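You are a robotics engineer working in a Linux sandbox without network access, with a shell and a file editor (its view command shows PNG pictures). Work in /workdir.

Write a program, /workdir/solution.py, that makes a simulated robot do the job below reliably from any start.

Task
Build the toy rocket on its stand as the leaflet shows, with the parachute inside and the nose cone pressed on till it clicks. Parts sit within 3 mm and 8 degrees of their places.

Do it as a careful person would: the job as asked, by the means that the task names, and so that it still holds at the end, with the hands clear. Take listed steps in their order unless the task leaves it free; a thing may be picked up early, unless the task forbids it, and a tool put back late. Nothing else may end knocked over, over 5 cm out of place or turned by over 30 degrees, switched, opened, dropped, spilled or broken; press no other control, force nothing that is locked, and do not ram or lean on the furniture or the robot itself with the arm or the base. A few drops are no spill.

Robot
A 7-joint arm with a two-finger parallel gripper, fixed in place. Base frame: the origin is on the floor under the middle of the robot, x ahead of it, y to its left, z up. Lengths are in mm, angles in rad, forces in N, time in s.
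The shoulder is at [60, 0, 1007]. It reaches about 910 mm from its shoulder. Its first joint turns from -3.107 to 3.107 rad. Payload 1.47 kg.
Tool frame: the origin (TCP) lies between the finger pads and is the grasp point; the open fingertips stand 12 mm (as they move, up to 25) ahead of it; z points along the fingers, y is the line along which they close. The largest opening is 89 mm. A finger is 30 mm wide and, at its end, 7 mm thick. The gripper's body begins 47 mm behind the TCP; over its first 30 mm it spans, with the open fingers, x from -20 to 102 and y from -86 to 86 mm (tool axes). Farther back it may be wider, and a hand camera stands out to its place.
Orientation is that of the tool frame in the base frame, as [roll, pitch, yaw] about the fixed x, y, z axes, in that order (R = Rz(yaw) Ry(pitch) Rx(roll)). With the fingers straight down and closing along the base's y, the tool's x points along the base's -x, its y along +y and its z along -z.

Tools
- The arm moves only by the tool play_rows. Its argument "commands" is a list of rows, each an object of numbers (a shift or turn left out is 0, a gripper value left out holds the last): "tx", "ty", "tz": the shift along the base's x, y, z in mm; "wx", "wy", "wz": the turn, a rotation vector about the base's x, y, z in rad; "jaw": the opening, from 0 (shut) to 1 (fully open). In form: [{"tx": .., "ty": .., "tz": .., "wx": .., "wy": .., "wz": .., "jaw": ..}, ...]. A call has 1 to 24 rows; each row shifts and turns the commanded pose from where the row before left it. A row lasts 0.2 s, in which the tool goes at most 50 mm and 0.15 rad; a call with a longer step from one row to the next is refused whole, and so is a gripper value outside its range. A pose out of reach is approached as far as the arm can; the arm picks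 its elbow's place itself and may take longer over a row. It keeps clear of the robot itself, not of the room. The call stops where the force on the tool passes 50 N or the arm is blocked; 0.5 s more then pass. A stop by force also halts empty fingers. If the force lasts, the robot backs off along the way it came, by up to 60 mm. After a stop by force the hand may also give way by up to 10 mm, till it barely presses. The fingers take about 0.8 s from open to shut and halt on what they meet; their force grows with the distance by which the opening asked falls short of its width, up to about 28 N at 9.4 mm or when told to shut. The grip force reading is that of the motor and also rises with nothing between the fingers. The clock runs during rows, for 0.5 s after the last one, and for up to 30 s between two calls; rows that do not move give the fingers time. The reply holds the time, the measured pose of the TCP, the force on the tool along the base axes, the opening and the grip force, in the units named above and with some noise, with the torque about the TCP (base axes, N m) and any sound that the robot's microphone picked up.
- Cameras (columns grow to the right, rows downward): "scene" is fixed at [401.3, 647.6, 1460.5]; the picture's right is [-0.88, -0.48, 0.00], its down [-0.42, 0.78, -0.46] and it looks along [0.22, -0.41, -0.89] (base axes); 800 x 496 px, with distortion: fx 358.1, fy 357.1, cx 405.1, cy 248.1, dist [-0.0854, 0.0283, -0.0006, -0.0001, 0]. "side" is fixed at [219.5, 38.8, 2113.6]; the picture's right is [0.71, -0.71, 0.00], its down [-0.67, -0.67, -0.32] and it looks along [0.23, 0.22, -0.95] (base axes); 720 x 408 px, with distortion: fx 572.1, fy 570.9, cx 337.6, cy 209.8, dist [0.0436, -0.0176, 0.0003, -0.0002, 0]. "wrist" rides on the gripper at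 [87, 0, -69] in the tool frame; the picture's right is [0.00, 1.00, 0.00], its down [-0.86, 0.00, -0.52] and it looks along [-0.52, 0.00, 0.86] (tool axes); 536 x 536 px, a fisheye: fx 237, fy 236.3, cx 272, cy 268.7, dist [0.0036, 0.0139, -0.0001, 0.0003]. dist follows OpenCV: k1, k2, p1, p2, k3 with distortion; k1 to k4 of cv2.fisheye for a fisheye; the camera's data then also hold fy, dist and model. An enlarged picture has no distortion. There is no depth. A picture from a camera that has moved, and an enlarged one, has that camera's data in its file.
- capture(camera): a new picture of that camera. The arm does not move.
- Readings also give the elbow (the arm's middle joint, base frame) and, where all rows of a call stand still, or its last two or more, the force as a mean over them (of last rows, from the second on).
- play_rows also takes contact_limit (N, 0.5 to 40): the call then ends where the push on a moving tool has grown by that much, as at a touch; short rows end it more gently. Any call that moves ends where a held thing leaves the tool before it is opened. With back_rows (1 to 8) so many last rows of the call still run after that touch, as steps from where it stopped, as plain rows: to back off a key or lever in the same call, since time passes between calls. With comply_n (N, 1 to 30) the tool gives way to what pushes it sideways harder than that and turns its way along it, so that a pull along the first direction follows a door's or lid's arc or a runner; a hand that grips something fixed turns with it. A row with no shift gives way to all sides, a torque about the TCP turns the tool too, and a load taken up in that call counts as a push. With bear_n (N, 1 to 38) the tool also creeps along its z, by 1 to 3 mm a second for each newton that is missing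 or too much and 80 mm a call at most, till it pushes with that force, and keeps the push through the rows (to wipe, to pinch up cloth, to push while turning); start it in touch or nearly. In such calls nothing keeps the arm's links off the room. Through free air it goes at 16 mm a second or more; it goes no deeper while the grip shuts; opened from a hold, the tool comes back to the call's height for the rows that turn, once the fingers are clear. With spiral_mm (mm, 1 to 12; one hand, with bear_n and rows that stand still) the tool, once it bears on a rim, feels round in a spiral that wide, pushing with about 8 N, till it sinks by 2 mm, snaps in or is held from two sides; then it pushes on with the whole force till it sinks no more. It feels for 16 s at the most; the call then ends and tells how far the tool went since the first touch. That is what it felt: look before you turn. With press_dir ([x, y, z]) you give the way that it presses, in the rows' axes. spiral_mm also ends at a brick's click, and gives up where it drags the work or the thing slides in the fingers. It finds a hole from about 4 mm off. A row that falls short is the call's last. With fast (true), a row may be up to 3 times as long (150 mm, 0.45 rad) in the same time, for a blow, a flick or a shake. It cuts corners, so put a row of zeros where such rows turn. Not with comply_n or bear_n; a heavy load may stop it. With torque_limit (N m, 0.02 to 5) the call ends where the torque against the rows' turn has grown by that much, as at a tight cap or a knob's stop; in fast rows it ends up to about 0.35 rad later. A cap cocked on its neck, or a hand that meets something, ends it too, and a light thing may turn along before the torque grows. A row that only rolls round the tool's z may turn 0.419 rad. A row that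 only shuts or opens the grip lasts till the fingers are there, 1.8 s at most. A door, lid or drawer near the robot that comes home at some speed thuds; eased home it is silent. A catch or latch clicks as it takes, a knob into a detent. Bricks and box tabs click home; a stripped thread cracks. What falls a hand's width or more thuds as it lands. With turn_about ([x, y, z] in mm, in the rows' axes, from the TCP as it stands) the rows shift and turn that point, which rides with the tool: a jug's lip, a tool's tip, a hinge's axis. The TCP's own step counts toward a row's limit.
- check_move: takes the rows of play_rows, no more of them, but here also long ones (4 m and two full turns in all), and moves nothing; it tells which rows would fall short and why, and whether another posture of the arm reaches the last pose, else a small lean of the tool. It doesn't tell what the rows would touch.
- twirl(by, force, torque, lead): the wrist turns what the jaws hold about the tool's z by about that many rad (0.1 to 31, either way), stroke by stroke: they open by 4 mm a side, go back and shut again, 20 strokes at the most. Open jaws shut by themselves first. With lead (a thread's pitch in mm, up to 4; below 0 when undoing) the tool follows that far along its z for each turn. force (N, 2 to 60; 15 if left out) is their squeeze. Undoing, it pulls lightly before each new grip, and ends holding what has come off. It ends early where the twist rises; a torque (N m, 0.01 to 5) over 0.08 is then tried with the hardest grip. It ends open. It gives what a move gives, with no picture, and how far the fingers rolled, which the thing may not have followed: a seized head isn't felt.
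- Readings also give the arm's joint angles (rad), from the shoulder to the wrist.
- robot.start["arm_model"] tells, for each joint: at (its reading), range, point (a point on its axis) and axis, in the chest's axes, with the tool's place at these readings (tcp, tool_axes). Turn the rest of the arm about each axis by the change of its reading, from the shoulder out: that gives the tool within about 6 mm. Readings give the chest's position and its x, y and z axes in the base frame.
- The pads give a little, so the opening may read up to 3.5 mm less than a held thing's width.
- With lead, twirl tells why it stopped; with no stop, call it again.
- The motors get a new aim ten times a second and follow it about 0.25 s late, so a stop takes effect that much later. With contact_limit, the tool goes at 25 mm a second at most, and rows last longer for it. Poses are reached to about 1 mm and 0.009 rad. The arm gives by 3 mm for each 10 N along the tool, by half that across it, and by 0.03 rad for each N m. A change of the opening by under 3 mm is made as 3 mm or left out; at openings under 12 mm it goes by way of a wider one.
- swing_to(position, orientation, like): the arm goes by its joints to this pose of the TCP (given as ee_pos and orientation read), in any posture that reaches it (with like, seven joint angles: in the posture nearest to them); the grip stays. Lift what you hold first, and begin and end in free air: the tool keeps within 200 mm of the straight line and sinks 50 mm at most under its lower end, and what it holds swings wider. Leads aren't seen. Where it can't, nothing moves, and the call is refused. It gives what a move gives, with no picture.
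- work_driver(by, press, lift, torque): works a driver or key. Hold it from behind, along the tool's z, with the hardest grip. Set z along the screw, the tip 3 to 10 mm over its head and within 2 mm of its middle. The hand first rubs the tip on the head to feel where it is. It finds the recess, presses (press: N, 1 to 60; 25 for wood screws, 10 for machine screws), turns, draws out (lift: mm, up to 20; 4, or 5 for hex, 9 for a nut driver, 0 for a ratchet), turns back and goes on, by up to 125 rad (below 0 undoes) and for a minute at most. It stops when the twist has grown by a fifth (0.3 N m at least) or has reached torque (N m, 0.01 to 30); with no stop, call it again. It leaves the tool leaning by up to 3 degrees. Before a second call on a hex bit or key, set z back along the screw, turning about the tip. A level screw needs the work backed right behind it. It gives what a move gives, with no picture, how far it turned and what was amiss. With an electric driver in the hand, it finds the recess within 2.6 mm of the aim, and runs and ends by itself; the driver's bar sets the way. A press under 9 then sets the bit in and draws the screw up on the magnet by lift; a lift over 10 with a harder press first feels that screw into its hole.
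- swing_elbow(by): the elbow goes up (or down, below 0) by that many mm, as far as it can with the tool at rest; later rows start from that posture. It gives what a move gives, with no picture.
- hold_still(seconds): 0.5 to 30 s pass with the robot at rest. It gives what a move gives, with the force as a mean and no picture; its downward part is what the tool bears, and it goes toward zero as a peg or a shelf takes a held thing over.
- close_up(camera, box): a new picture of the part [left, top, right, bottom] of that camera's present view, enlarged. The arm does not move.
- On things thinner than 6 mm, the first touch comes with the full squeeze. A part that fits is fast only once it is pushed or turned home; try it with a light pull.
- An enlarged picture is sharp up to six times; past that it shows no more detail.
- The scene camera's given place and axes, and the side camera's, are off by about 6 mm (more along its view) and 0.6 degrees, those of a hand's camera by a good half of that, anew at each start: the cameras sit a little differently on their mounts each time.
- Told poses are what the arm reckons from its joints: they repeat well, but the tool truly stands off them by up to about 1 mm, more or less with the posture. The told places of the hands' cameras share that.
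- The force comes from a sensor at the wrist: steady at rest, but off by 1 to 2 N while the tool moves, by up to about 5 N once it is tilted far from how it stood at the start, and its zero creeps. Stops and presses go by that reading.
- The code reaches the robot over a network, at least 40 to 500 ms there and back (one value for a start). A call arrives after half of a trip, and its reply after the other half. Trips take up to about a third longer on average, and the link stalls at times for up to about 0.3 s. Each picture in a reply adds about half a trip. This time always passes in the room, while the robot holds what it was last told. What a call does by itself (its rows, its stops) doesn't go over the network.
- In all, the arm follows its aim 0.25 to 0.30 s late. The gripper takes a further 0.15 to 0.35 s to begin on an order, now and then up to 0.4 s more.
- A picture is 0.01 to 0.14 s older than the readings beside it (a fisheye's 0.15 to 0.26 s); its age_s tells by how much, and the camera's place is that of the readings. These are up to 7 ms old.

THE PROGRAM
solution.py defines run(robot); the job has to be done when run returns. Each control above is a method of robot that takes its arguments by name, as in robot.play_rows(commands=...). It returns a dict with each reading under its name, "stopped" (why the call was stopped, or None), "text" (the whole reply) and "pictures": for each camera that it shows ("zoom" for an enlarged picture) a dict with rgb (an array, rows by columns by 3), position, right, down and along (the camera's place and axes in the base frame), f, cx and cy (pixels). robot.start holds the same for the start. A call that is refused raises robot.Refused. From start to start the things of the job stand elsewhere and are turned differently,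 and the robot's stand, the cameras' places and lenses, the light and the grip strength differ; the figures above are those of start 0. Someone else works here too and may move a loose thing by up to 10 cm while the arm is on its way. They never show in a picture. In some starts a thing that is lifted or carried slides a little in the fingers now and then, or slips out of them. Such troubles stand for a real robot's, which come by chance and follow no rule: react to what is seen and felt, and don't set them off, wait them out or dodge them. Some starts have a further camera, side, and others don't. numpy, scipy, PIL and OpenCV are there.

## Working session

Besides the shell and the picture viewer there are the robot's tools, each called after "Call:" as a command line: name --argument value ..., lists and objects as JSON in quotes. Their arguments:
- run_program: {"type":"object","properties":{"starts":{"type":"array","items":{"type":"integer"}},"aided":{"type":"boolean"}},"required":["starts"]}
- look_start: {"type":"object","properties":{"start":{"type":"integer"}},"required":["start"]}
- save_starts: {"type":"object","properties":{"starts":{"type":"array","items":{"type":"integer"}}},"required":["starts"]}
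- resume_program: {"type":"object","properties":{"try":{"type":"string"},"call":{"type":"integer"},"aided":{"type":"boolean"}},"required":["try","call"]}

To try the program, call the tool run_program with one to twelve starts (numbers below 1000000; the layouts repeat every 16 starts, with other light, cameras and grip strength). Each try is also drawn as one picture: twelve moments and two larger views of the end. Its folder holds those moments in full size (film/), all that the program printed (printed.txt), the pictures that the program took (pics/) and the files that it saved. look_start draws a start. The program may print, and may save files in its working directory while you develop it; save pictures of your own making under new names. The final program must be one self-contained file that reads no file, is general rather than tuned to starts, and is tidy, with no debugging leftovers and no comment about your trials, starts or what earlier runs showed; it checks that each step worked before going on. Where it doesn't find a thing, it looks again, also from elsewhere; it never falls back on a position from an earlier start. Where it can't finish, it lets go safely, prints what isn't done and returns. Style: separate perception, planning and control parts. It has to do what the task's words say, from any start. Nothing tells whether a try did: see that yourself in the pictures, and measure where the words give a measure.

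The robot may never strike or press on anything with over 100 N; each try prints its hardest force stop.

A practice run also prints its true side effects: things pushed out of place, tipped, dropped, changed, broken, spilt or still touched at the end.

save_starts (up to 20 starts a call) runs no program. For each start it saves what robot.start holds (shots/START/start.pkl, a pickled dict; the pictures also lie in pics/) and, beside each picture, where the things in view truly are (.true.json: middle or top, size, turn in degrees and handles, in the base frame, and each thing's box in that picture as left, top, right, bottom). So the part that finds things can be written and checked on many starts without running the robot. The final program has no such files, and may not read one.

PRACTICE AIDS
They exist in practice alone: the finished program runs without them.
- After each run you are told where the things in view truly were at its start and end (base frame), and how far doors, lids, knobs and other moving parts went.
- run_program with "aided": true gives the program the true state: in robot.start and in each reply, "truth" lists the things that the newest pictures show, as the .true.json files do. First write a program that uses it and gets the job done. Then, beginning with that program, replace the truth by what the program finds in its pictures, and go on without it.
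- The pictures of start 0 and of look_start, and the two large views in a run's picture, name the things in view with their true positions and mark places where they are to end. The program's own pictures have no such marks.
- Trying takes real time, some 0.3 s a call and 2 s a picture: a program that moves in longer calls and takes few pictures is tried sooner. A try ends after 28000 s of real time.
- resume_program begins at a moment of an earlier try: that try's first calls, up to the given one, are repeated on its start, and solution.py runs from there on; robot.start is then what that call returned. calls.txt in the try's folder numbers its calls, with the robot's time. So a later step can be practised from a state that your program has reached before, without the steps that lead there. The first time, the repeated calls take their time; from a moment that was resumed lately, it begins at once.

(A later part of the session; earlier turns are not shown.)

```bash
cd /workdir && cat dev/src/50_kinematics.py dev/src/60_plan.py
```

```text
# ======================================================================================
# Planning: reach, clearance and routes
# ======================================================================================

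SHOULDER = np.array([60.0, 0.0, 1007.0])
DOWNWARD = np.diag([1.0, -1.0, -1.0])


def azimuth(point):
    return bearing(point - SHOULDER)


def radius(point):
    return math.hypot(*(point - SHOULDER)[:2])


def stance_of(pose, near_twist=0.0):
    """A tool pose as (x, y, z, lean about the outward line, lean about the sideways line, twist).

    The angles count from the line that runs out from the shoulder, so the twist goes with the
    last joint, and a straight line between two stances never winds the wrist past its end.
    """
    local = turn(-UP * azimuth(pose.p)) @ pose.R
    lean = align(-UP, local[:, 2])
    twist = bearing((lean.T @ local)[:, 0])
    return np.r_[pose.p, turn_vector(lean)[:2], near_twist + wrap(twist - near_twist)]


def pose_of(stance):
    point = np.asarray(stance[:3], float)
    return Pose(turn(UP * azimuth(point)) @ turn([stance[3], stance[4], 0]) @ turn(UP * stance[5]) @ DOWNWARD, point)


class Kinematics:
    """The arm's joints, from the model that the robot gives."""

    def __init__(self, start):
        model = start['arm_model']
        chest = np.array(start['chest position'], float)
        self.rest, self.limits = np.array(model['at']), np.array(model['range']) + [0.04, -0.04]
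        self.points, self.axes = np.array(model['point']) + chest, unit(model['axis'])
        self.tool = Pose(Rotation.from_matrix(np.array(model['tool_axes']).T).as_matrix(), model['tcp'] + chest)

    def forward(self, joints):
        """The tool's pose, and a point and the axis of each joint."""
        turns = turn(self.axes * (joints - self.rest)[:, None])
        R, p, points, axes = np.eye(3), np.zeros(3), [], []
        for rotation, point, axis in zip(turns, self.points, self.axes):
            points.append(R @ point + p)
            axes.append(R @ axis)
            R = R @ rotation
            p = points[-1] - R @ point
        return Pose(R, p) @ self.tool, np.array(points), np.array(axes)

    def solve(self, pose, joints, rounds=25):
        """Joint angles near the given ones for a pose, and by how much (about mm) they miss it."""
        joints, miss = np.array(joints, float), np.inf
        for _ in range(rounds):
            tool, points, axes = self.forward(joints)
            error = np.r_[pose.p - tool.p, 300 * turn_vector(pose.R @ tool.R.T)]
            miss = np.linalg.norm(error)
            if miss < 0.5:
                break
            jacobian = np.c_[np.cross(axes, tool.p - points), 300 * axes].T
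            for _ in range(2):
                step = jacobian.T @ np.linalg.solve(jacobian @ jacobian.T + 150 * np.eye(6), error)
                stuck = ((joints <= self.limits[:, 0]) & (step < 0)) | ((joints >= self.limits[:, 1]) & (step > 0))
                if not stuck.any():
                    break
                jacobian[:, stuck] = 0
            joints = np.clip(joints + step / max(1, np.abs(step).max() / 0.4), *self.limits.T)
        return joints, miss

    def posture(self, pose, spare=6.0):
        """Elbow-up joint angles for a pose, or None if it is not in easy reach."""
        if np.linalg.norm(pose.p - 247 * pose.axis - SHOULDER) > 725:
            return None
        goal = stance_of(pose)
        joints = np.array([azimuth(pose.p), 0.2, 0, 1.9, 0, math.pi - 2.1, np.clip(-goal[5], -3, 3)])
        home = stance_of(self.forward(joints)[0], goal[5])
        for share in (0.25, 0.5, 0.75):
            joints, _ = self.solve(pose_of(home + share * (goal - home)), joints, 3)
        joints, miss = self.solve(pose, joints)
        points = self.forward(joints)[1]
        stretch = np.linalg.norm(points[5] - points[1])
        easy = abs(joints[2]) < 1.5 and joints[1] < 1.4 and 185 < stretch < 648.9 - spare
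        return joints if miss < 1.0 and easy else None

    def sweep(self, start, goal, speed):
        """The tool's poses, one a row, while the joints go evenly from one posture to another."""
        poses = [self.forward(joints)[0] for joints in np.linspace(start, goal, 13)]
        pace = max(max(np.linalg.norm(b.p - a.p) / speed, np.linalg.norm(turn_vector(b.R @ a.R.T)) / 0.125)
                   for a, b in zip(poses, poses[1:]))
        return [self.forward(start + share * (goal - start))[0] for share in eased(12 * pace + 1e-3)]

    def awkwardness(self, joints):
        """A cost for postures near the end of the arm's reach or of the last joint's range."""
        points = self.forward(joints)[1]
        stretch = np.linalg.norm(points[5] - points[1])
        return float(1.5 * ramp(stretch, 625, 645) + ramp(stretch, 260, 185) + 1.5 * ramp(abs(joints[6]), 2.7, 3.0)
                     + abs(joints[2]))


class Obstacles:
    """The table and some things on it."""

    def __init__(self, things):
        self.solids = [(solid, thing.slack) for thing in things for solid in thing.solids]
        self.centres = np.array([s.pose(s.spans.mean(1)) for s, _ in self.solids]).reshape(-1, 3)
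        self.sizes = np.array([np.linalg.norm(np.ptp(s.spans, axis=1)) / 2 + slack for s, slack in self.solids])

    def gap(self, points, enough=30.0):
        """The least distance from the points to anything, up to `enough`."""
        gap = min(enough, points[:, 2].min() - TABLE - 1.0)
        nearest = np.clip(self.centres, points.min(0), points.max(0))
        for k in np.flatnonzero(np.linalg.norm(nearest - self.centres, axis=1) < self.sizes + gap):
            solid, slack = self.solids[k]
            gap = min(gap, solid.distance(points).min() - slack)
        return gap


class Hand:
    """The hand's bulk at one opening, with what it carries (tool frame)."""

    def __init__(self, width, load=None):
        fingers, rest = hand_solids(width)
        self.fingers = np.vstack([solid.skin(6) for solid in fingers] + ([] if load is None else [load]))
        self.rest = np.vstack([solid.skin(16) for solid in rest])

    def gap(self, pose, obstacles):
        return min(obstacles.gap(pose(self.fingers)), obstacles.gap(pose(self.rest), 34) - 4)

    def height(self, pose):
        return min(pose(self.fingers)[:, 2].min(), pose(self.rest)[:, 2].min()) - TABLE


class Fitting:
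    """How a part is gripped, and how it goes on its base."""

    def __init__(self, thickness, floors, places, depth, least, crown, offsets=(0,), span=0.0):
        self.thickness = thickness      # its width between the fingers
        self.floors = floors            # heights on the part that the fingers may come down to
        self.offsets = offsets          # distances of the grip from the part's z
        self.places = places            # its seated poses in the base's frame
        self.depth = depth              # how far it slides from the first touch to its seat
        self.least = least              # how far it has to be in before it may be let go
        self.crown = np.array(crown)    # where the fingertips push it home
        self.span = span                # and how far open they are for that


def all_round(z, count=24, x=0.0):
    return [spun(Pose(None, UP * z), k * 2 * math.pi / count) @ Pose(None, (x, 0, 0)) for k in range(count)]


FITTINGS = {STAND: Fitting(8, [29], [], 0, 0, (0, 0, 56)),
            TAIL: Fitting(42, [26], all_round(26, 4), 30, 20, (0, 0, 73)),
            FIN: Fitting(2.9, [18], all_round(4, 4, 12.4), 52, 14, (22.5, 0, 45.6), offsets=(27.5, 34)),
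            TUBE: Fitting(42, [60], all_round(56), 17, 12, (0, 0, 93.6), span=28),
            PARACHUTE: Fitting(31.5, [44], all_round(18), 77, 30, (0, 0, 79)),
            NOSE: Fitting(42, [14, 9], all_round(83), 12, 5, (0, 0, 75))}
HEADROOM = 110.0                                # the hand crosses the table this high, over any loose part
APPROACH_SPARE, RELEASE_SPARE = 22.0, 10.0      # how much wider than a part the fingers come and leave


def lean_of(pose):
    return angle_between(pose.axis, -UP)


def raised(pose, height):
    return pose.shifted(UP * height)


def backed(pose, distance):
    return pose.shifted(-pose.axis * distance)


class Grip:
    """A way to hold a part: the tool's pose in the part's frame before the fingers shut, and after."""

    def __init__(self, thickness, offset, floor, overlap, spin, pitch, roll):
        height = floor + overlap * abs(math.cos(pitch)) + 16.3 * abs(math.sin(pitch))
        anchor = Pose(turn(UP * spin) @ turn([0, pitch, 0]) @ DOWNWARD, (offset, 0, height))
        self.shut = backed(anchor, fingertip(thickness) - overlap)
        self.open = self.shut.turned(turn([roll, 0, 0]), np.array([offset, 0, 6.0]))
        self.style = (offset, floor, overlap, pitch)


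def grips(thing):
    """All the ways to hold a thing as it stands or lies, with their costs."""
    part, fitting = thing.part, FITTINGS[thing.part]
    if part is FIN or part is STAND:
        spins = np.arange(0, 6.28, math.pi if part is FIN else QUARTER)
    elif thing.upright:
        spins = np.arange(24) * math.pi / 12
    else:
        spins = bearing(thing.pose.R[2]) + np.array([0, math.pi])
    pitches = np.radians(np.arange(-42, 43, 6) if thing.upright else np.arange(-120, 121, 6))
    overlaps = [13] if thing.upright else [13, 8]
    rolls = [0, -0.035, 0.035, -0.06, 0.06] if part is FIN else [0]       # a fin has that much play in its holder
    for choice in itertools.product(fitting.offsets, fitting.floors, overlaps, spins, pitches, rolls):
        offset, _, overlap, spin, _, roll = choice
        cost = 0.05 * (13 - overlap) + 0.03 * (offset - fitting.offsets[0]) + 25 * abs(roll)
        cost += 2.5 * (part is FIN and not spin)        # the camera is to see the fin's bar
        yield cost, Grip(fitting.thickness, *choice)


class Planner:
    """Chooses grips, places and routes that are in reach and touch nothing."""

    def __init__(self, kinematics):
        self.kinematics = kinematics

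    def arm_gap(self, joints, obstacles):
        _, points, axes = self.kinematics.forward(joints)
        spine = [points[5] - back * axes[4] for back in range(0, 330, 55)] + [(points[5] + points[6]) / 2]
        return obstacles.gap(np.array(spine), 85) - 55

    def strain(self, poses, hand, obstacles):
        """How awkward the worst of these tool poses is; infinite if one is out of reach or collides."""
        worst = 0.0
        for pose in poses:
            gap = hand.gap(pose, obstacles)
            joints = self.kinematics.posture(pose) if gap > 0.3 else None
            if joints is None or self.arm_gap(joints, obstacles) < 5:
                return math.inf
            worst = max(worst, 2 / (gap + 2) + self.kinematics.awkwardness(joints))
        return worst

    @staticmethod
    def shortfall(part, grip, base):
        """How far above its seat the part has to be let go, because the hand meets the base."""
        fitting = FITTINGS[part]
        hand, alone = Hand(fitting.thickness), Obstacles([Thing(base.part, Pose(None, UP * 1000), 0.0)])
        seated = raised(fitting.places[0] @ grip, 1000)
        for height in np.arange(0, fitting.depth - fitting.least + 0.1, 1.0):
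            if hand.gap(raised(seated, height), alone) > 1.4:
                return height
        return None

    @staticmethod
    def hover(tool, place, base):
        """Where the tool waits over a seat, a little aside, so that the camera sees both part and base."""
        aside = unit((tool(CAMERA_MOUNT.p) - tool.p) * [1, 1, 0])
        return raised(tool, base.part.height - place.p[2] + 16).shifted(-18 * aside)

    def placing(self, part, grip, base, places, things):
        """The best of the places for a part held with this grip: (cost, place, shortfall), or None."""
        fitting, short = FITTINGS[part], self.shortfall(part, grip, base)
        if short is None:
            return None
        obstacles = Obstacles([thing for thing in things if thing.root is not base.root or thing.base is None and thing is not base])
        hand, best = Hand(fitting.thickness + RELEASE_SPARE), None
        options = []
        for place in places:
            stance = stance_of(base.pose @ place @ grip)
            options.append((0.15 * abs(stance[5]) + 0.5 * abs(stance[3]) + max(stance[4], 0), place))
        for cost, place in sorted(options, key=lambda entry: entry[0]):
            if best and cost >= best[0]:
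                break
            tool = base.pose @ place @ grip
            last = raised(tool, short)
            cost += self.strain([last, raised(self.hover(tool, place, base), 25), backed(last, 45)], hand, obstacles)
            if cost < (best[0] if best else math.inf):
                best = cost, place
        return best and (best[0] + (0.8 + 0.01 * short) * (short > 0), best[1], short)

    def picking(self, thing, things, rate_placing):
        """The best grip on a thing, or None. `rate_placing(tool)` is the cost of putting it down again."""
        obstacles = Obstacles([other for other in things if other is not thing])
        itself = Obstacles([Thing(thing.part, thing.pose, 0.0)])
        hand = Hand(FITTINGS[thing.part].thickness + APPROACH_SPARE)
        options, placings, best, bound = [], {}, (math.inf, None), math.inf
        for cost, grip in grips(thing):
            tool = thing.pose @ grip.open
            if lean_of(tool) < 0.9:
                cost += 3 * lean_of(tool) ** 2 + 1.5 * lean_of(grip.shut) ** 2 + 0.1 * abs(stance_of(tool)[5])
                options.append((cost, grip))
        for cost, grip in sorted(options, key=lambda entry: entry[0]):
            tool = thing.pose @ grip.open
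            if cost >= bound:
                break
            if itself.gap(tool(hand.rest)) < 5:
                continue
            cost += self.strain([tool, self.approach(thing, tool), self.lifted(thing, tool)], hand, obstacles)
            if cost < best[0]:
                key = grip if thing.part.period else grip.style
                if key not in placings:
                    placings[key] = rate_placing(grip.shut)
                if cost + placings[key] < best[0]:
                    best, bound = (cost + placings[key], grip), cost + min(placings[key], 1.0)
        return best[1]

    @staticmethod
    def approach(thing, tool):
        """The tool's pose just before the fingers come level with the thing."""
        nearest = tool.inv()(thing.pose(thing.part.skin))[:, 2].min()
        return backed(tool, fingertip(FITTINGS[thing.part].thickness) - nearest + 10)

    @staticmethod
    def lifted(thing, tool):
        """The tool's pose once the thing is off its support; a fin leaves its holder along the pads."""
        way = UP - (UP @ tool.R[:, 1]) * tool.R[:, 1]
        return tool.shifted(way * {FIN: 30, STAND: 8}.get(thing.part, 20))

    def pushing(self, thing, things):
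        """The tool's pose, in the seated thing's frame, with the fingertips on its crown; or None."""
        fitting, seat = FITTINGS[thing.part], thing.base.pose @ thing.place
        hand = Hand(fitting.span)
        obstacles = Obstacles([Thing(other.part, other.pose, 0.0 if other.base else other.slack)
                               for other in things if other is not thing])
        crown, best = seat(fitting.crown), (math.inf, None)
        for lean in (0, 0.15, 0.3):
            for spin in np.arange(24) * math.pi / 12:
                sideways = heading(azimuth(crown) + QUARTER)
                tool = Pose(turn(-lean * sideways) @ turn(UP * (seat.yaw + spin)) @ DOWNWARD, crown)
                tool = backed(tool, fingertip(fitting.span))
                cost = 5 * lean + 0.15 * abs(stance_of(tool)[5])
                if cost < best[0]:
                    cost += self.strain([tool, raised(tool, thing.pose.p[2] - seat.p[2] + 25)], hand, obstacles)
                    best = min(best, (cost, seat.inv() @ tool), key=lambda entry: entry[0])
        return best[1]

    @staticmethod
    def site(stand, things, table):
        """The nearest free spot for the stand where the hand can work all round it; or None."""
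        points = plane_grid((-600, -700), (800, 700), 15).reshape(-1, 3)
        reach = np.hypot(*(points - SHOULDER)[:, :2].T)
        points = points[(reach > 420) & (reach < 620) & (table.depth(points) > 80)]
        room = np.min([thing.part.distance(thing.pose.inv()(points + UP * 5)) - 45 * (thing.part is LEAFLET)
                       for thing in things], axis=0)
        cost = np.linalg.norm(points - stand.pose.p, axis=1) + 5 * np.maximum(0, 115 - room)
        cost[room < 75] = math.inf
        return Pose(stand.pose.R, points[np.argmin(cost)]) if np.isfinite(cost).any() else None

    def lookout(self, point, hand, obstacles):
        """A tool pose from which the camera looks down on a point."""
        for height, back in itertools.product((150, 200, 260, 320), (95, 150, 30)):
            distance = np.clip(radius(point) - back, 290, 620)
            pose = pose_of([*(SHOULDER + distance * heading(azimuth(point)))[:2], TABLE + height, 0, -0.3, 0])
            if hand.gap(pose, obstacles) > 25 and self.kinematics.posture(pose) is not None:
                return pose
        raise Trouble('there is no place to look from')

    def waypoint(self, stance, height, inward):
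        """A stance lifted to a height and drawn in, at least as far as the arm's reach asks."""
        point = np.r_[stance[:2], max(stance[2], height)]
        for pull in np.arange(inward, 250, 20):
            distance = max(radius(point) - pull, min(radius(point), 400))
            lifted = np.r_[(SHOULDER + distance * heading(azimuth(point)))[:2], point[2], stance[3:]]
            if self.kinematics.posture(pose_of(lifted)) is not None:
                break
        return lifted

    def route(self, joints, start, goal, hand, obstacles, headroom, by_joints, margin):
        """A way from the stance `start` to the tool pose `goal`: up, across and down; None if there is none.

        It is a list of stances, each with the posture to swing into, or with None for a straight move.
        Swinging across keeps the elbow up, which straight moves let wander to the side.
        """
        end = stance_of(goal)
        ends = [(pose.p, hand.gap(pose, obstacles), hand.height(pose)) for pose in (pose_of(start), goal)]

        def clear(pose, q, least):
            need = min([margin] + [gap - 1 + 0.01 * margin * np.linalg.norm(pose.p - p) for p, gap, _ in ends])
            floor = min([headroom] + [low - 3 + 1.5 * max(0, math.hypot(*(pose.p - p)[:2]) - 30) for p, _, low in ends])
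            return (hand.gap(pose, obstacles) >= max(need, least) and hand.height(pose) >= floor
                    and self.arm_gap(q, obstacles) >= 0)

        def follow(stances, swung):
            legs, q = [], joints
            for k, (a, b) in enumerate(zip(stances, stances[1:])):
                if k == swung:
                    posture = self.kinematics.posture(pose_of(b))
                    if posture is None or not all(clear(self.kinematics.forward(step)[0], step, margin + 10)
                                                  for step in np.linspace(q, posture, 30)):
                        return None
                    q = posture
                    legs.append((b, posture))
                elif np.abs(a - b).max() > 1e-6:
                    for pose in blend(a, b, 22):
                        q, miss = self.kinematics.solve(pose, q, 6)
                        if miss > 3 or not clear(pose, q, -math.inf):
                            return None
                    legs.append((b, None))
            return legs

        def ways():
            short = np.linalg.norm((end - start)[:2]) < 130 and np.linalg.norm((end - start)[3:]) < 1.2
            if short or not by_joints:
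                yield [start, end], None
            for swung, inward in itertools.product((1, None) if by_joints else (None,), (0, 120)):
                for height in np.arange(min(start[2], end[2]), TABLE + 420, 25):
                    yield [start, self.waypoint(start, height, inward), self.waypoint(end, height, inward), end], swung

        return next((legs for legs in itertools.starmap(follow, ways()) if legs is not None), None)
```

```bash
cd /workdir && cat dev/src/70_arm.py
```

```text
# ======================================================================================
# Control: the arm, the jaws and the cameras
# ======================================================================================

OUT_OF_REACH = 'out of reach'


class Trouble(Exception):
    """A step did not work out."""


def eased(length):
    """How much of a way is done after each row, if it takes `length` rows at full speed and begins and ends gently."""
    speeds = [1.0] * math.ceil(length) if length < 0.3 else [0.3, 0.7] + [1.0] * max(0, math.ceil(length - 2)) + [0.7, 0.3]
    return np.cumsum(speeds) / sum(speeds)


def blend(start, goal, speed):
    """Poses, one a row, from one stance to another."""
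    a, b = pose_of(start), pose_of(goal)
    swing = abs(goal[5] - start[5] + azimuth(b.p) - azimuth(a.p)) + 1.3 * np.linalg.norm((goal - start)[3:5])
    return [pose_of(start + share * (goal - start)) for share in eased(max(np.linalg.norm(b.p - a.p) / speed, swing / 0.125))]


class Arm:
    """Moves the tool, and keeps the last readings."""

    def __init__(self, robot):
        self.robot = robot
        self.reading = robot.start
        self.aim = self.pose
        self.heard = ''

    @property
    def pose(self):
        return Pose(Rotation.from_euler('xyz', self.reading['orientation']).as_matrix(), self.reading['ee_pos'])

    @property
    def joints(self):
        return np.array(self.reading['joint angles'], float)

    @property
    def stance(self):
        q = self.joints
        return stance_of(self.aim, q[0] + q[2] - q[6] - azimuth(self.aim.p) if abs(q[6]) > 2 else 0.0)

    @property
    def width(self):
        return float(self.reading['width'])

    @property
    def force(self):
        return np.array(self.reading.get('mean force', self.reading['ft_force']), float)

    @property
    def clicked(self):
        return 'snap' in self.heard or 'click' in self.heard

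    def call(self, control, **arguments):
        try:
            self.reading = getattr(self.robot, control)(**arguments)
        except self.robot.Refused as refusal:
            raise Trouble(f'{control} was refused: {refusal}')
        self.heard += self.reading['text'].lower()
        return self.reading['stopped']

    def play(self, poses, opening=None, rest=1, **options):
        """Runs through the poses, one a row. Returns why it was stopped, or None."""
        rows, last = [], self.aim
        for pose in poses:
            step = np.r_[pose.p - last.p, turn_vector(pose.R @ last.R.T)]
            count = max(1, math.ceil(np.linalg.norm(step[:3]) / 49), math.ceil(np.linalg.norm(step[3:]) / 0.148))
            rows += [dict(zip(('tx', 'ty', 'tz', 'wx', 'wy', 'wz'), (step / count).tolist())) for _ in range(count)]
            last = pose
        if opening is not None:
            rows[0]['jaw'] = min(1.0, opening / FULL_OPENING)
        rows += [{'tx': 0.0}] * rest
        size = math.ceil(len(rows) / math.ceil(len(rows) / 24))
        for first in range(0, len(rows), size):
            stopped = self.call('play_rows', commands=rows[first:first + size], **options)
            if not stopped and OUT_OF_REACH in self.reading['text']:
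                stopped = OUT_OF_REACH
            if stopped:
                self.aim = self.pose
                return stopped
        self.aim = last
        return None

    def slide(self, goal, speed, **options):
        """A short straight move at `speed` mm a row."""
        count = max(1, math.ceil(np.linalg.norm(goal.p - self.aim.p) / speed),
                    math.ceil(np.linalg.norm(turn_vector(goal.R @ self.aim.R.T)) / 0.08))
        return self.play([self.aim.between(goal, (k + 1) / count) for k in range(count)], **options)

    def settle(self, goal, point, tolerance):
        """Nudges the tool till a point of the tool frame stands right over its place at `goal`.

        The joints move in steps that are worth most of a millimetre, so this takes a few tries.
        """
        for attempt in range(4):
            error = goal(point) - self.pose(point)
            if math.hypot(error[0], error[1]) < tolerance * (1 + 0.25 * attempt) and abs(error[2]) < 1.2:
                return
            wobble = UP * 0.5 * (-1) ** attempt
            self.play([self.aim.shifted(0.7 * error * [1, 1, 0.6] + wobble)], rest=2)

    def set_jaws(self, opening):
        self.call('play_rows', commands=[{'jaw': min(1.0, opening / FULL_OPENING)}])

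    def wait(self, seconds=0.5):
        self.call('hold_still', seconds=seconds)

    def swing(self, pose, joints):
        """Goes to a pose by the joints, into the posture given."""
        stopped = self.call('swing_to', position=pose.p.tolist(), like=joints.tolist(),
                            orientation=Rotation.from_matrix(pose.R).as_euler('xyz').tolist())
        self.aim = self.pose if stopped else pose
        return stopped


class Eyes:
    """Takes pictures and gives them their best known pose in the base frame."""

    def __init__(self, robot, arm):
        self.robot, self.arm = robot, arm
        self.lens = robot.start['pictures']['wrist']
        self.mount = CAMERA_MOUNT
        self.calibrated = False
        self.offsets = []

    def _posed(self, data):
        """The hand camera's picture, and the tool's pose when it was taken."""
        tool = Picture(data).pose @ CAMERA_MOUNT.inv()
        self.offsets = self.offsets[-11:] + [self.arm.pose.p - tool.p]
        tool = tool.shifted(np.median(self.offsets, axis=0))
        return Picture(data, tool @ self.mount), tool

    def whole(self, camera='wrist'):
        data = self.robot.capture(camera=camera)['pictures'][camera]
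        return self._posed(data)[0] if camera == 'wrist' else Picture(data)

    def calibrate(self):
        """Measures how the camera sits on the hand, by the open fingers, unless that is done."""
        if self.calibrated:
            return
        finger = np.array([[15, 52, 10], [-15, 44, 10], [-15, 44, -22], [8, 58, -24]])
        pictures = [self.close(self.arm.pose(finger * [1, side, 1]), 12)[0] for side in (-1, 1)]
        mount, share = fit_mount(pictures, self.arm.width)
        if share > 0.6:
            self.mount, self.calibrated = mount, share > 0.8

    def close(self, points, margin):
        """An enlarged picture of these points (base frame) and of `margin` mm around them."""
        view = Picture(self.lens, self.arm.pose @ self.mount)
        pixels = view.project(points)
        pixels = pixels[view.shows(pixels)]
        if not len(pixels):
            raise Trouble('the place is out of the hand camera\'s view')
        pad = margin * view.scale(np.mean(points, axis=0))
        middle = (pixels.min(0) + pixels.max(0)) / 2
        half = max((pixels.max(0) - pixels.min(0)).max() / 2 + pad, 45)
        box = np.clip(np.r_[middle - half, middle + half], 0, view.rgb.shape[0] - 1)
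        return self._posed(self.robot.close_up(camera='wrist', box=box.round().tolist())['pictures']['zoom'])
```

```bash
cd /workdir && cat dev/src/80_job.py
```

```text
# ======================================================================================
# The job: what is known, and how the hand gets about
# ======================================================================================

class Bench:
    """What is known about the table and the things on it."""

    def __init__(self):
        self.table = None
        self.leaflet, self.holder, self.stand, self.tail, self.tube, self.parachute, self.nose = (
            Thing(part) for part in (LEAFLET, HOLDER, STAND, TAIL, TUBE, PARACHUTE, NOSE))
        self.fins = [Thing(FIN) for _ in FIN_PLACES]
        self.held = self.offset = None      # the thing in the fingers, and its pose in the tool frame

    def things(self, *left_out):
        """All things whose place is known, but for the one in the fingers and those named."""
        everything = [self.leaflet, self.holder, *self.fins, self.stand, self.nose, self.parachute, self.tail, self.tube]
        return [t for t in everything if t.pose is not None and t is not self.held and t not in left_out]

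    def family(self, thing):
        """A thing with all that it sits on and carries."""
        return [other for other in self.things() if other.root is thing.root]

    def waiting_fins(self):
        return [fin for fin in self.fins if fin.base is not self.tail and fin is not self.held]

    def note(self, thing, pose, slack=1.0):
        """Takes down a thing's pose. Its family goes along with it, unless it is a mere fin."""
        if thing.pose is not None and thing.part is not FIN:
            move = pose @ thing.pose.inv()
            for other in self.family(thing):
                other.pose, other.slack = move @ other.pose, slack
        thing.pose, thing.slack = pose, slack


class Mover:
    """Takes the hand through free air."""

    def __init__(self, arm, planner, bench):
        self.arm, self.planner, self.bench = arm, planner, bench

    def hand(self):
        held = self.bench.held
        return Hand(self.arm.width, self.bench.offset(held.part.skin) if held else None)

    def check(self, stopped=None):
        """Raises Trouble if the held thing is gone or a move was cut short."""
        bench, thing = self.bench, self.bench.held
        if thing and self.arm.width < 0.5 * FITTINGS[thing.part].thickness:
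            centre = (self.arm.pose @ bench.offset)(thing.part.centre)
            bench.held = None
            bench.note(thing, Pose.upright(*centre[:2], TABLE) @ thing.part.rests[0], 15)
            raise Trouble(f'the {thing.part.name} slipped out of the fingers')
        if stopped:
            raise Trouble(f'a move was stopped: {stopped}')

    def slide(self, goal, speed, **options):
        self.check(self.arm.slide(goal, speed, **options))

    def travel(self, goal, opening=None, headroom=HEADROOM):
        arm, obstacles = self.arm, Obstacles(self.bench.things())
        if opening is not None and not self.bench.held and abs(opening - arm.width) > 3:
            arm.set_jaws(opening)
        for by_joints, height, margin in ((headroom > 0, headroom, 14), (False, headroom, 14), (True, 0, 4), (False, 0, 4)):
            legs = self.planner.route(arm.joints, arm.stance, goal, self.hand(), obstacles, height, by_joints, margin)
            if legs is not None and self.follow(legs):
                return
        raise Trouble('there is no free way')

    def follow(self, legs):
        """Goes along a route. Returns False if the robot refuses its swing."""
        arm = self.arm
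        for stance, posture in legs:
            if posture is None:
                self.check(arm.play(blend(arm.stance, stance, 35), rest=1 + (stance is legs[-1][0])))
                continue
            if self.bench.held:         # a swing is too brisk for carrying, and only rights the elbow afterwards
                stopped = arm.play(self.planner.kinematics.sweep(arm.joints, posture, 35))
                self.check(stopped != OUT_OF_REACH and stopped)
                if not stopped and np.abs(arm.joints - posture).max() < 0.2:
                    continue
            try:
                stopped = arm.swing(pose_of(stance), posture)
            except Trouble:
                return False
            self.check(stopped)
        return True


# ======================================================================================
# The job: looking
# ======================================================================================

class Scout:
    """Moves the hand camera about to find and measure things."""

    def __init__(self, mover, eyes):
        self.mover, self.eyes = mover, eyes
        self.arm, self.planner, self.bench = mover.arm, mover.planner, mover.bench
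        self.stations = []

    @staticmethod
    def station(angle):
        """A pose high over the table, looking outward and down."""
        return pose_of([*(SHOULDER + 430 * heading(angle))[:2], TABLE + 310, 0, -0.6, 0])

    def overview(self):
        picture, bench = self.eyes.whole(), self.bench
        fingers, rest = hand_solids(self.arm.width)
        solids = fingers + rest[:5] + (Thing(bench.held.part, bench.offset).solids if bench.held else [])
        return Overview(picture, [solid.at(self.arm.pose) for solid in solids])

    def screens(self, tool, *left_out):
        """The faces that may hide a thing from the camera."""
        bench = self.bench
        faces = [tool(hand_shape(self.arm.width).faces)] + [thing.faces for thing in bench.things(*left_out)]
        return faces + ([(tool @ bench.offset)(bench.held.part.shape.faces)] if bench.held else [])

    def survey(self):
        """Looks over the table from above and finds what is on it."""
        arm, bench = self.arm, self.bench
        arm.slide(raised(arm.aim, max(0, TABLE + 320 - arm.aim.p[2])), 30, opening=FULL_OPENING)
        first = float(np.clip(azimuth(arm.pose.p), -1.6, 1.6))
        for angle in (first, first / 2, 0, 1, -1):
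            arm.swing(self.station(angle), self.planner.kinematics.posture(self.station(angle)))
            self.eyes.calibrate()
            views = [self.overview()]
            corners = TableTop(views).corners
            if corners is not None:
                break
        else:
            raise Trouble('the table was not found')
        middle = azimuth(np.r_[corners.mean(0), 0])
        self.stations = [self.station(middle + math.copysign(1, angle - middle) * k) for k in (0.45, 0, -0.45)]
        for station in self.stations:
            self.mover.travel(station)
            self.eyes.calibrate()
            views.append(self.overview())
        bench.table = TableTop(views)
        bench.note(bench.leaflet, find_leaflet(views, bench.table)[0], 10)
        for thing in (bench.holder, bench.stand, bench.nose, bench.parachute, bench.tail, bench.tube):
            score, pose = Evidence(thing.part, views, bench.things()).search(bench.table)[0]
            if score > 0.2:
                bench.note(thing, pose, 8)
            if thing is bench.holder and thing.pose is not None:
                self.stock([thing.pose @ place for place in FIN_PLACES], 8)

    def stock(self, poses, slack):
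        """Takes down that the holder has fins at these poses."""
        bench = self.bench
        fins = [fin for fin in bench.waiting_fins() if fin.base] + [fin for fin in bench.waiting_fins() if not fin.base]
        for fin, pose in itertools.zip_longest(fins, poses):
            if pose is not None or fin.base:
                fin.base, fin.pose, fin.slack = pose and bench.holder, pose, slack

    def look_at(self, point):
        self.mover.travel(self.planner.lookout(point, self.mover.hand(), Obstacles(self.bench.things())), FULL_OPENING)

    def measure(self, thing, reach, rough=False):
        """Fits a thing in an enlarged picture. Tells whether it is there."""
        bench = self.bench
        picture, tool = self.eyes.close(thing.pose(thing.part.skin), reach + 4)
        pose, share = fit_resting(thing.part, thing.pose, picture, self.screens(tool, thing), reach, rough)
        if share < 0.5:
            return False
        if thing is bench.holder:
            ways = [pose, spun(pose, math.pi)] if thing.slack > 2 else [pose]
            screens = self.screens(tool, *bench.family(thing))
            pose, fins = fit_fins(ways, picture, screens, len(bench.waiting_fins()))
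        bench.note(thing, pose)
        if thing is bench.holder:
            self.stock(fins, 1.0)
        return True

    def review(self):
        """Checks in a whole picture that the loose things nearby are where they were. Returns those that aren't."""
        bench, view, gone = self.bench, self.overview(), []
        for thing in bench.things(bench.leaflet):
            if thing.base is None and math.hypot(*(thing.centre - view.picture.pose.p)[:2]) < 330:
                score, seen = Evidence(thing.part, [view], bench.things(thing)).score(thing.pose)
                if seen > 0.5 and score < 0.15:
                    gone.append(thing)
        return gone

    def inspect(self, thing):
        """Goes over a loose thing and measures it, and looks for whatever has moved around there."""
        if thing.pose is not None:
            self.look_at(thing.centre)
            gone = [other for other in self.review() if other is not thing]
            there = self.measure(thing, 14, True)
            for other in gone:
                self.locate(other)
            if there:
                return
        if not self.locate(thing):
            raise Trouble(f'the {thing.part.name} was not found')

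    def locate(self, thing):
        """Looks for a thing that is not where it was: from here, then from all over. Tells if it was found."""
        bench, views, tried = self.bench, [], []
        others = bench.things(*bench.family(thing))
        for station in [None] + sorted(self.stations, key=lambda pose: np.linalg.norm(pose.p - self.arm.pose.p)):
            if station:
                self.mover.travel(station, FULL_OPENING)
            views.append(self.overview())
            for score, pose in Evidence(thing.part, views, others).search(bench.table)[:2]:
                if score > 0.3 and all(np.linalg.norm(pose.p - point) > 10 for point in tried):
                    tried.append(pose.p)
                    bench.note(thing, pose, 8)
                    self.look_at(thing.centre)
                    if self.measure(thing, 14, True):
                        return True
        return False

    def fit_grip(self, *points):
        """Measures how the held part sits in the fingers, in a picture that also shows these points.

        Returns that picture and the tool's pose.
        """
        bench, part = self.bench, self.bench.held.part
        low = (self.arm.pose @ bench.offset)(part.skin[part.skin[:, 2] < 60])
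        picture, tool = self.eyes.close(np.vstack([low, *points]), 6)
        offset, share = fit_held(part, bench.offset, picture.seen_in(tool), self.arm.width, -tool.R[2])
        if share > 0.4:
            change = np.linalg.norm(offset(part.skin) - bench.offset(part.skin), axis=1).max()
            bench.offset = offset
            if change > 5:
                raise Trouble(f'the {part.name} has slid in the fingers')
        return picture, tool

    def check_grip(self):
        held = self.arm.pose @ self.bench.offset
        self.fit_grip(held(self.bench.held.part.skin) - UP * 25)

    def sight(self, base, place):
        """Measures the held part and its base in one picture. Returns the tool's pose that seats the part."""
        bench, part = self.bench, self.bench.held.part
        picture, tool = self.fit_grip(base.pose(base.part.skin[base.part.skin[:, 2] > base.part.height - 45]))
        pose, share = fit_resting(base.part, base.pose, picture, self.screens(tool, base), 5, False)
        if share < 0.5:
            base.root.slack = 8
            raise Trouble(f'the {base.part.name} is not where it was')
        bench.note(base, pose)
        seat = base.pose @ place
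        if not part.period:
            seat = spun(seat, (seat.inv() @ tool @ bench.offset).yaw)
        return seat @ bench.offset.inv()

    def height_over_seat(self, thing):
        """How far above its seat a fitted part stands, or None if it is not seen there."""
        seat, depth = thing.base.pose @ thing.place, FITTINGS[thing.part].depth
        skin = seat(thing.part.skin)
        picture, tool = self.eyes.close(np.vstack([skin, skin + UP * (thing.pose.p[2] - seat.p[2])]), 8)
        height, share = fit_height(thing.part, seat, depth, picture, self.screens(tool, thing))
        if share < 0.45:
            return None
        thing.pose = raised(seat, height if height > 4 else 0)
        return height


# ======================================================================================
# The job: handling
# ======================================================================================

GIVE = 0.15         # mm by which the arm yields to a newton across the tool


class Fitter:
    """Picks parts up, and fits them by feel."""

    def __init__(self, scout):
        self.scout, self.mover = scout, scout.mover
        self.arm, self.planner, self.bench = scout.arm, scout.planner, scout.bench
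        self.free = np.zeros(3)     # the force that is read while nothing is touched
        self.origin = None          # the pose that the held thing was taken from

    @property
    def load(self):
        return self.arm.force - self.free

    def pick(self, thing, grip):
        arm, planner, fitting = self.arm, self.planner, FITTINGS[thing.part]
        self.mover.travel(planner.approach(thing, thing.pose @ grip.open), fitting.thickness + APPROACH_SPARE)
        if not self.scout.measure(thing, 5):
            raise Trouble(f'the {thing.part.name} is not where it was')
        tool = thing.pose @ grip.open
        self.mover.slide(planner.approach(thing, tool), 10, rest=0)
        self.mover.slide(tool, 5, contact_limit=6)
        arm.settle(tool, np.zeros(3), 0.5)
        tool = arm.pose
        arm.set_jaws(0)
        if not fitting.thickness - 4 < arm.width < fitting.thickness + 2.5 or arm.width < 1.4:
            arm.set_jaws(fitting.thickness + APPROACH_SPARE)
            raise Trouble(f'the fingers did not close on the {thing.part.name}')
        offset = grip.shut.inv().shifted((grip.open.p - thing.pose.inv()(tool.p)) @ grip.open.R * [1, 0, 1])
        self.bench.held, self.bench.offset, self.origin, thing.base = thing, offset, thing.pose, None
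        self.mover.slide(planner.lifted(thing, arm.aim), 6)

    def thread_fin(self, seated, foot):
        """Feels the held fin into its slot.

        The slot's neck and lips have no lead-in, so the fin is drawn across the neck and eased inward.
        """
        axes, way, touch = (seated @ self.bench.offset).R, 0, 1.0
        for _ in range(36):
            error, force = (self.arm.pose(foot) - seated(foot)) @ axes, self.load @ axes
            inside = FITTINGS[FIN].depth - error[2]
            print('  inside', round(inside, 1), error.round(2)[:2], force.round(1))
            if force[2] < 1.8:
                if inside > touch + 3.5:
                    return
                step = [GIVE * force[0], GIVE * force[1] * (inside > touch + 0.5), min(-1.3, inside)]
            elif abs(force[0]) > 0.45 * force[2]:
                step = [1.5 * GIVE * force[0], 0, 0]
            else:
                if way * error[1] > 1.6 or way * force[1] < -3.5:
                    way = -way
                way, touch = way or -math.copysign(1, error[1]), inside
                step = [GIVE * force[0] - 0.2, 0.55 * way, 0.7 * (force[2] > 4.5)]
            self.mover.slide(self.arm.aim.shifted(axes @ step), 1.5, rest=2)
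        raise Trouble('the fin did not go into its slot')

    def lower(self, point, floor, most, seat=True, click=False):
        """Takes a point of the tool frame down to the height `floor`, giving way sideways where it is guided.

        With `seat`, it goes on till it bears firmly there; with `click`, till it has clicked too. It never
        pushes much harder than `most`. Returns how far above the floor it has ended.
        """
        arm, last = self.arm, math.inf
        if arm.pose(point)[2] - floor > 3 and self.load[2] < 2:
            arm.slide(raised(arm.aim, floor + 0.5 - arm.pose(point)[2]), 3, contact_limit=6, rest=2)
            self.mover.check()
        for _ in range(45):
            left, force = arm.pose(point)[2] - floor, self.load
            print('  press', round(left, 2), force.round(1))
            firm = arm.clicked if click else left < 2.5 and force[2] > 5 and last - left < 0.4
            if firm or force[2] > most or left < (-4 if seat else 1.5):
                break
            last = left
            self.mover.slide(arm.aim.shifted(GIVE * force * [1, 1, 0] - UP * (2 + click)), 1.5, rest=2)
        if force[2] > 2:
            self.mover.slide(raised(arm.aim, 0.45 * (force[2] - 1)), 2, rest=0)
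        return left

    def let_go(self, pose):
        """Opens the fingers and draws them back; the thing stays at `pose`."""
        thing = self.bench.held
        self.arm.set_jaws(FITTINGS[thing.part].thickness + RELEASE_SPARE)
        self.bench.held, thing.pose = None, pose
        self.mover.slide(backed(self.arm.aim, 45), 12)

    def insert(self, base, places):
        """Fits the held part on its base and lets go. Tells whether it was felt to reach its seat."""
        arm, bench, thing = self.arm, self.bench, self.bench.held
        fitting = FITTINGS[thing.part]
        plan = self.planner.placing(thing.part, bench.offset.inv(), base, places, bench.things())
        if plan is None:
            raise Trouble(f'there is no way to fit the {thing.part.name}')
        _, place, short = plan
        hover = self.planner.hover(base.pose @ place @ bench.offset.inv(), place, base)
        self.mover.travel(raised(hover, 25))
        self.scout.check_grip()
        try:
            self.mover.slide(hover, 5, contact_limit=4)
            seated, foot = self.scout.sight(base, place), bench.offset.p
            short = self.planner.shortfall(thing.part, bench.offset.inv(), base) or short
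            thing.place = base.pose.inv() @ seated @ bench.offset
            if thing.part is FIN:
                seated = seated.shifted(-0.4 * (seated @ bench.offset).R[:, 0])
            over = raised(seated, fitting.depth + 3)
            self.mover.slide(raised(seated, max(arm.aim.p[2] - seated.p[2], base.part.height - place.p[2] + 6)), 8, rest=0)
            self.mover.slide(over, 5, rest=2, contact_limit=4)
            arm.settle(over, foot, 0.35)
            self.free = arm.force
            if thing.part is FIN:
                self.thread_fin(seated, foot)
            left = self.lower(foot, seated(foot)[2] + short, 14, seat=not short) + short
            print(thing.part.name, 'left', round(left, 2), 'planned', short)
            if left > fitting.depth - fitting.least + 2:
                raise Trouble(f'the {thing.part.name} did not go in')
        except Trouble:
            arm.slide(raised(arm.aim, max(0, hover.p[2] + 25 - arm.aim.p[2])), 4)
            raise
        thing.base, thing.slack = base, base.slack
        self.let_go(raised(base.pose @ thing.place, max(left, 0)))
        return abs(left) < 2 and not short

    def push_home(self, thing, most):
        """Pushes a fitted part down with the fingertips. Tells whether it has reached its seat."""
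        arm, fitting = self.arm, FITTINGS[thing.part]
        tool = self.planner.pushing(thing, self.bench.things())
        if tool is None:
            raise Trouble(f'there is no way to push on the {thing.part.name}')
        height = (thing.base.pose @ thing.place).inv()(thing.pose.p)[2]
        self.mover.travel(raised(thing.base.pose @ thing.place @ tool, height + 25), fitting.span)
        if not self.scout.measure(thing.base if thing.part is FIN else thing, 5):
            thing.root.slack = 8
            raise Trouble(f'the {thing.part.name} is not where it was')
        tool, tip = thing.base.pose @ thing.place @ tool, UP * fingertip(fitting.span)
        self.mover.slide(raised(tool, height + 8), 6, rest=2)
        arm.settle(raised(tool, height + 8), tip, 0.6)
        self.free = arm.force
        left = self.lower(tip, tool(tip)[2], most, seat=thing.part is not PARACHUTE, click=thing.part is NOSE)
        print(thing.part.name, 'pushed, left', round(left, 2), arm.clicked)
        thing.pose = raised(thing.base.pose @ thing.place, left if left > 3 else 0)
        self.mover.slide(raised(arm.aim, 30), 10)
        return left < 3

    def put_down(self, pose):
        """Sets the held thing down at a pose on the table or in the holder."""
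        bench = self.bench
        tool = pose @ bench.offset.inv()
        self.mover.travel(self.planner.lifted(bench.held, tool), headroom=HEADROOM * (bench.held.part is not STAND))
        self.arm.wait()
        self.free = self.arm.force
        left = self.lower(bench.offset.p, pose.p[2], 20 if bench.held.part is STAND else 6)
        self.let_go(raised(pose, max(left - 2, 0)))


# ======================================================================================
# The job: its steps
# ======================================================================================

class Builder:
    """Builds the rocket in the leaflet's order, and tries each step again when it goes wrong."""

    def __init__(self, robot):
        self.arm, self.bench, self.planner = Arm(robot), Bench(), Planner(Kinematics(robot.start))
        self.mover = Mover(self.arm, self.planner, self.bench)
        self.scout = Scout(self.mover, Eyes(robot, self.arm))
        self.fitter = Fitter(self.scout)

    def free_places(self, part):
        taken = [fin.place.p for fin in self.bench.fins if part is FIN and fin.base is self.bench.tail]
        return [place for place in FITTINGS[part].places if all(np.linalg.norm(place.p - p) > 5 for p in taken)]

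    def fetch(self, things, base):
        """Picks up one of some like things, with a grip that also suits its place on the base."""
        bench, part = self.bench, things[0].part
        if part is FIN:
            self.scout.inspect(bench.holder)
            things = sorted([fin for fin in things if fin.base], key=lambda fin: -radius(fin.centre)) or things[:1]
        if not things[0].base:
            self.scout.inspect(things[0])
        for thing in things:
            def rate_placing(grip):
                plan = self.planner.placing(part, grip, base, self.free_places(part), bench.things(thing))
                return plan[0] if plan else math.inf
            grip = self.planner.picking(thing, bench.things(), rate_placing)
            if grip:
                return self.fitter.pick(thing, grip)
        raise Trouble(f'there is no way to grip the {part.name}')

    def place_stand(self):
        """Measures the stand and, while it is bare, brings it within easy reach if it is not."""
        bench, stand = self.bench, self.bench.stand
        if bench.held is not stand:
            self.scout.inspect(stand)
            if 330 < radius(stand.centre) < 670 or bench.tail.base:
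                return
            if bench.held:
                self.fitter.put_down(self.fitter.origin)
                self.scout.inspect(stand)
        stand.slack = 8
        site = self.planner.site(stand, bench.things(stand), bench.table)
        if site is None:
            raise Trouble('there is no room for the stand within reach')
        if not bench.held:
            hand, obstacles = Hand(30), Obstacles(bench.things(stand))
            grip = self.planner.picking(Thing(STAND, stand.pose), bench.things(stand),
                                        lambda tool: self.planner.strain([site @ tool], hand, obstacles))
            if grip is None:
                raise Trouble('the stand is out of reach')
            self.fitter.pick(stand, grip)
        self.fitter.put_down(site)
        stand.slack = 8
        self.scout.inspect(stand)

    def secure(self, thing, felt_home):
        """Looks at a part that has been fitted, and pushes it home if need be."""
        height = self.scout.height_over_seat(thing)
        if height is None:
            self.scout.look_at(thing.centre)
            height = self.scout.height_over_seat(thing)
        if height is None:
            thing.root.slack = 8
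            if self.scout.measure(thing.base, 5):
                thing.base = thing.pose = None
            raise Trouble(f'the {thing.part.name} is not in its place')
        if thing.part is PARACHUTE:
            thing.home = height < 14
        else:
            thing.home = height < 5 and (self.arm.clicked if thing.part is NOSE else felt_home)
        if not thing.home:
            if not self.fitter.push_home(thing, 42 if thing.part in (NOSE, TUBE) else 25):
                raise Trouble(f'the {thing.part.name} does not go home')
            if thing.part is NOSE and not self.arm.clicked:
                raise Trouble('the nose cone has not clicked')
            self.secure(thing, True)

    def advance(self, things, base):
        """Gets one more of the things home on the base."""
        bench = self.bench
        if bench.stand.slack > 2 or bench.held is bench.stand:
            self.place_stand()
        for thing in things:
            if thing.base is base and not thing.home:
                self.scout.look_at(thing.centre)
                return self.secure(thing, False)
        if not bench.held:
            self.fetch([thing for thing in things if not thing.home], base)
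        thing, self.arm.heard = bench.held, ''
        self.secure(thing, self.fitter.insert(base, self.free_places(thing.part)))

    def persist(self, step, *arguments):
        for attempts_left in range(7, -1, -1):
            try:
                return step(*arguments)
            except Trouble as trouble:
                print('Trying again:', trouble)
                if not attempts_left:
                    raise
                if not self.bench.held:
                    self.arm.slide(backed(self.arm.aim, 30), 10)

    def build(self):
        bench = self.bench
        self.persist(self.scout.survey)
        for things, base in (([bench.tail], bench.stand), (bench.fins, bench.tail), ([bench.tube], bench.tail),
                             ([bench.parachute], bench.tube), ([bench.nose], bench.tube)):
            for _ in things:
                self.persist(self.advance, things, base)

    def withdraw(self):
        """Puts back what the fingers still hold, and takes the hand clear."""
        if self.bench.held:
            self.fitter.put_down(self.fitter.origin)
        self.mover.travel(self.scout.station(azimuth(self.arm.pose.p)), FULL_OPENING)


def run(robot):
    builder = Builder(robot)
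    try:
        builder.build()
    except Trouble as trouble:
        print('Not done:', trouble)
    try:
        builder.withdraw()
    except Trouble as trouble:
        print('Not done:', trouble)
```

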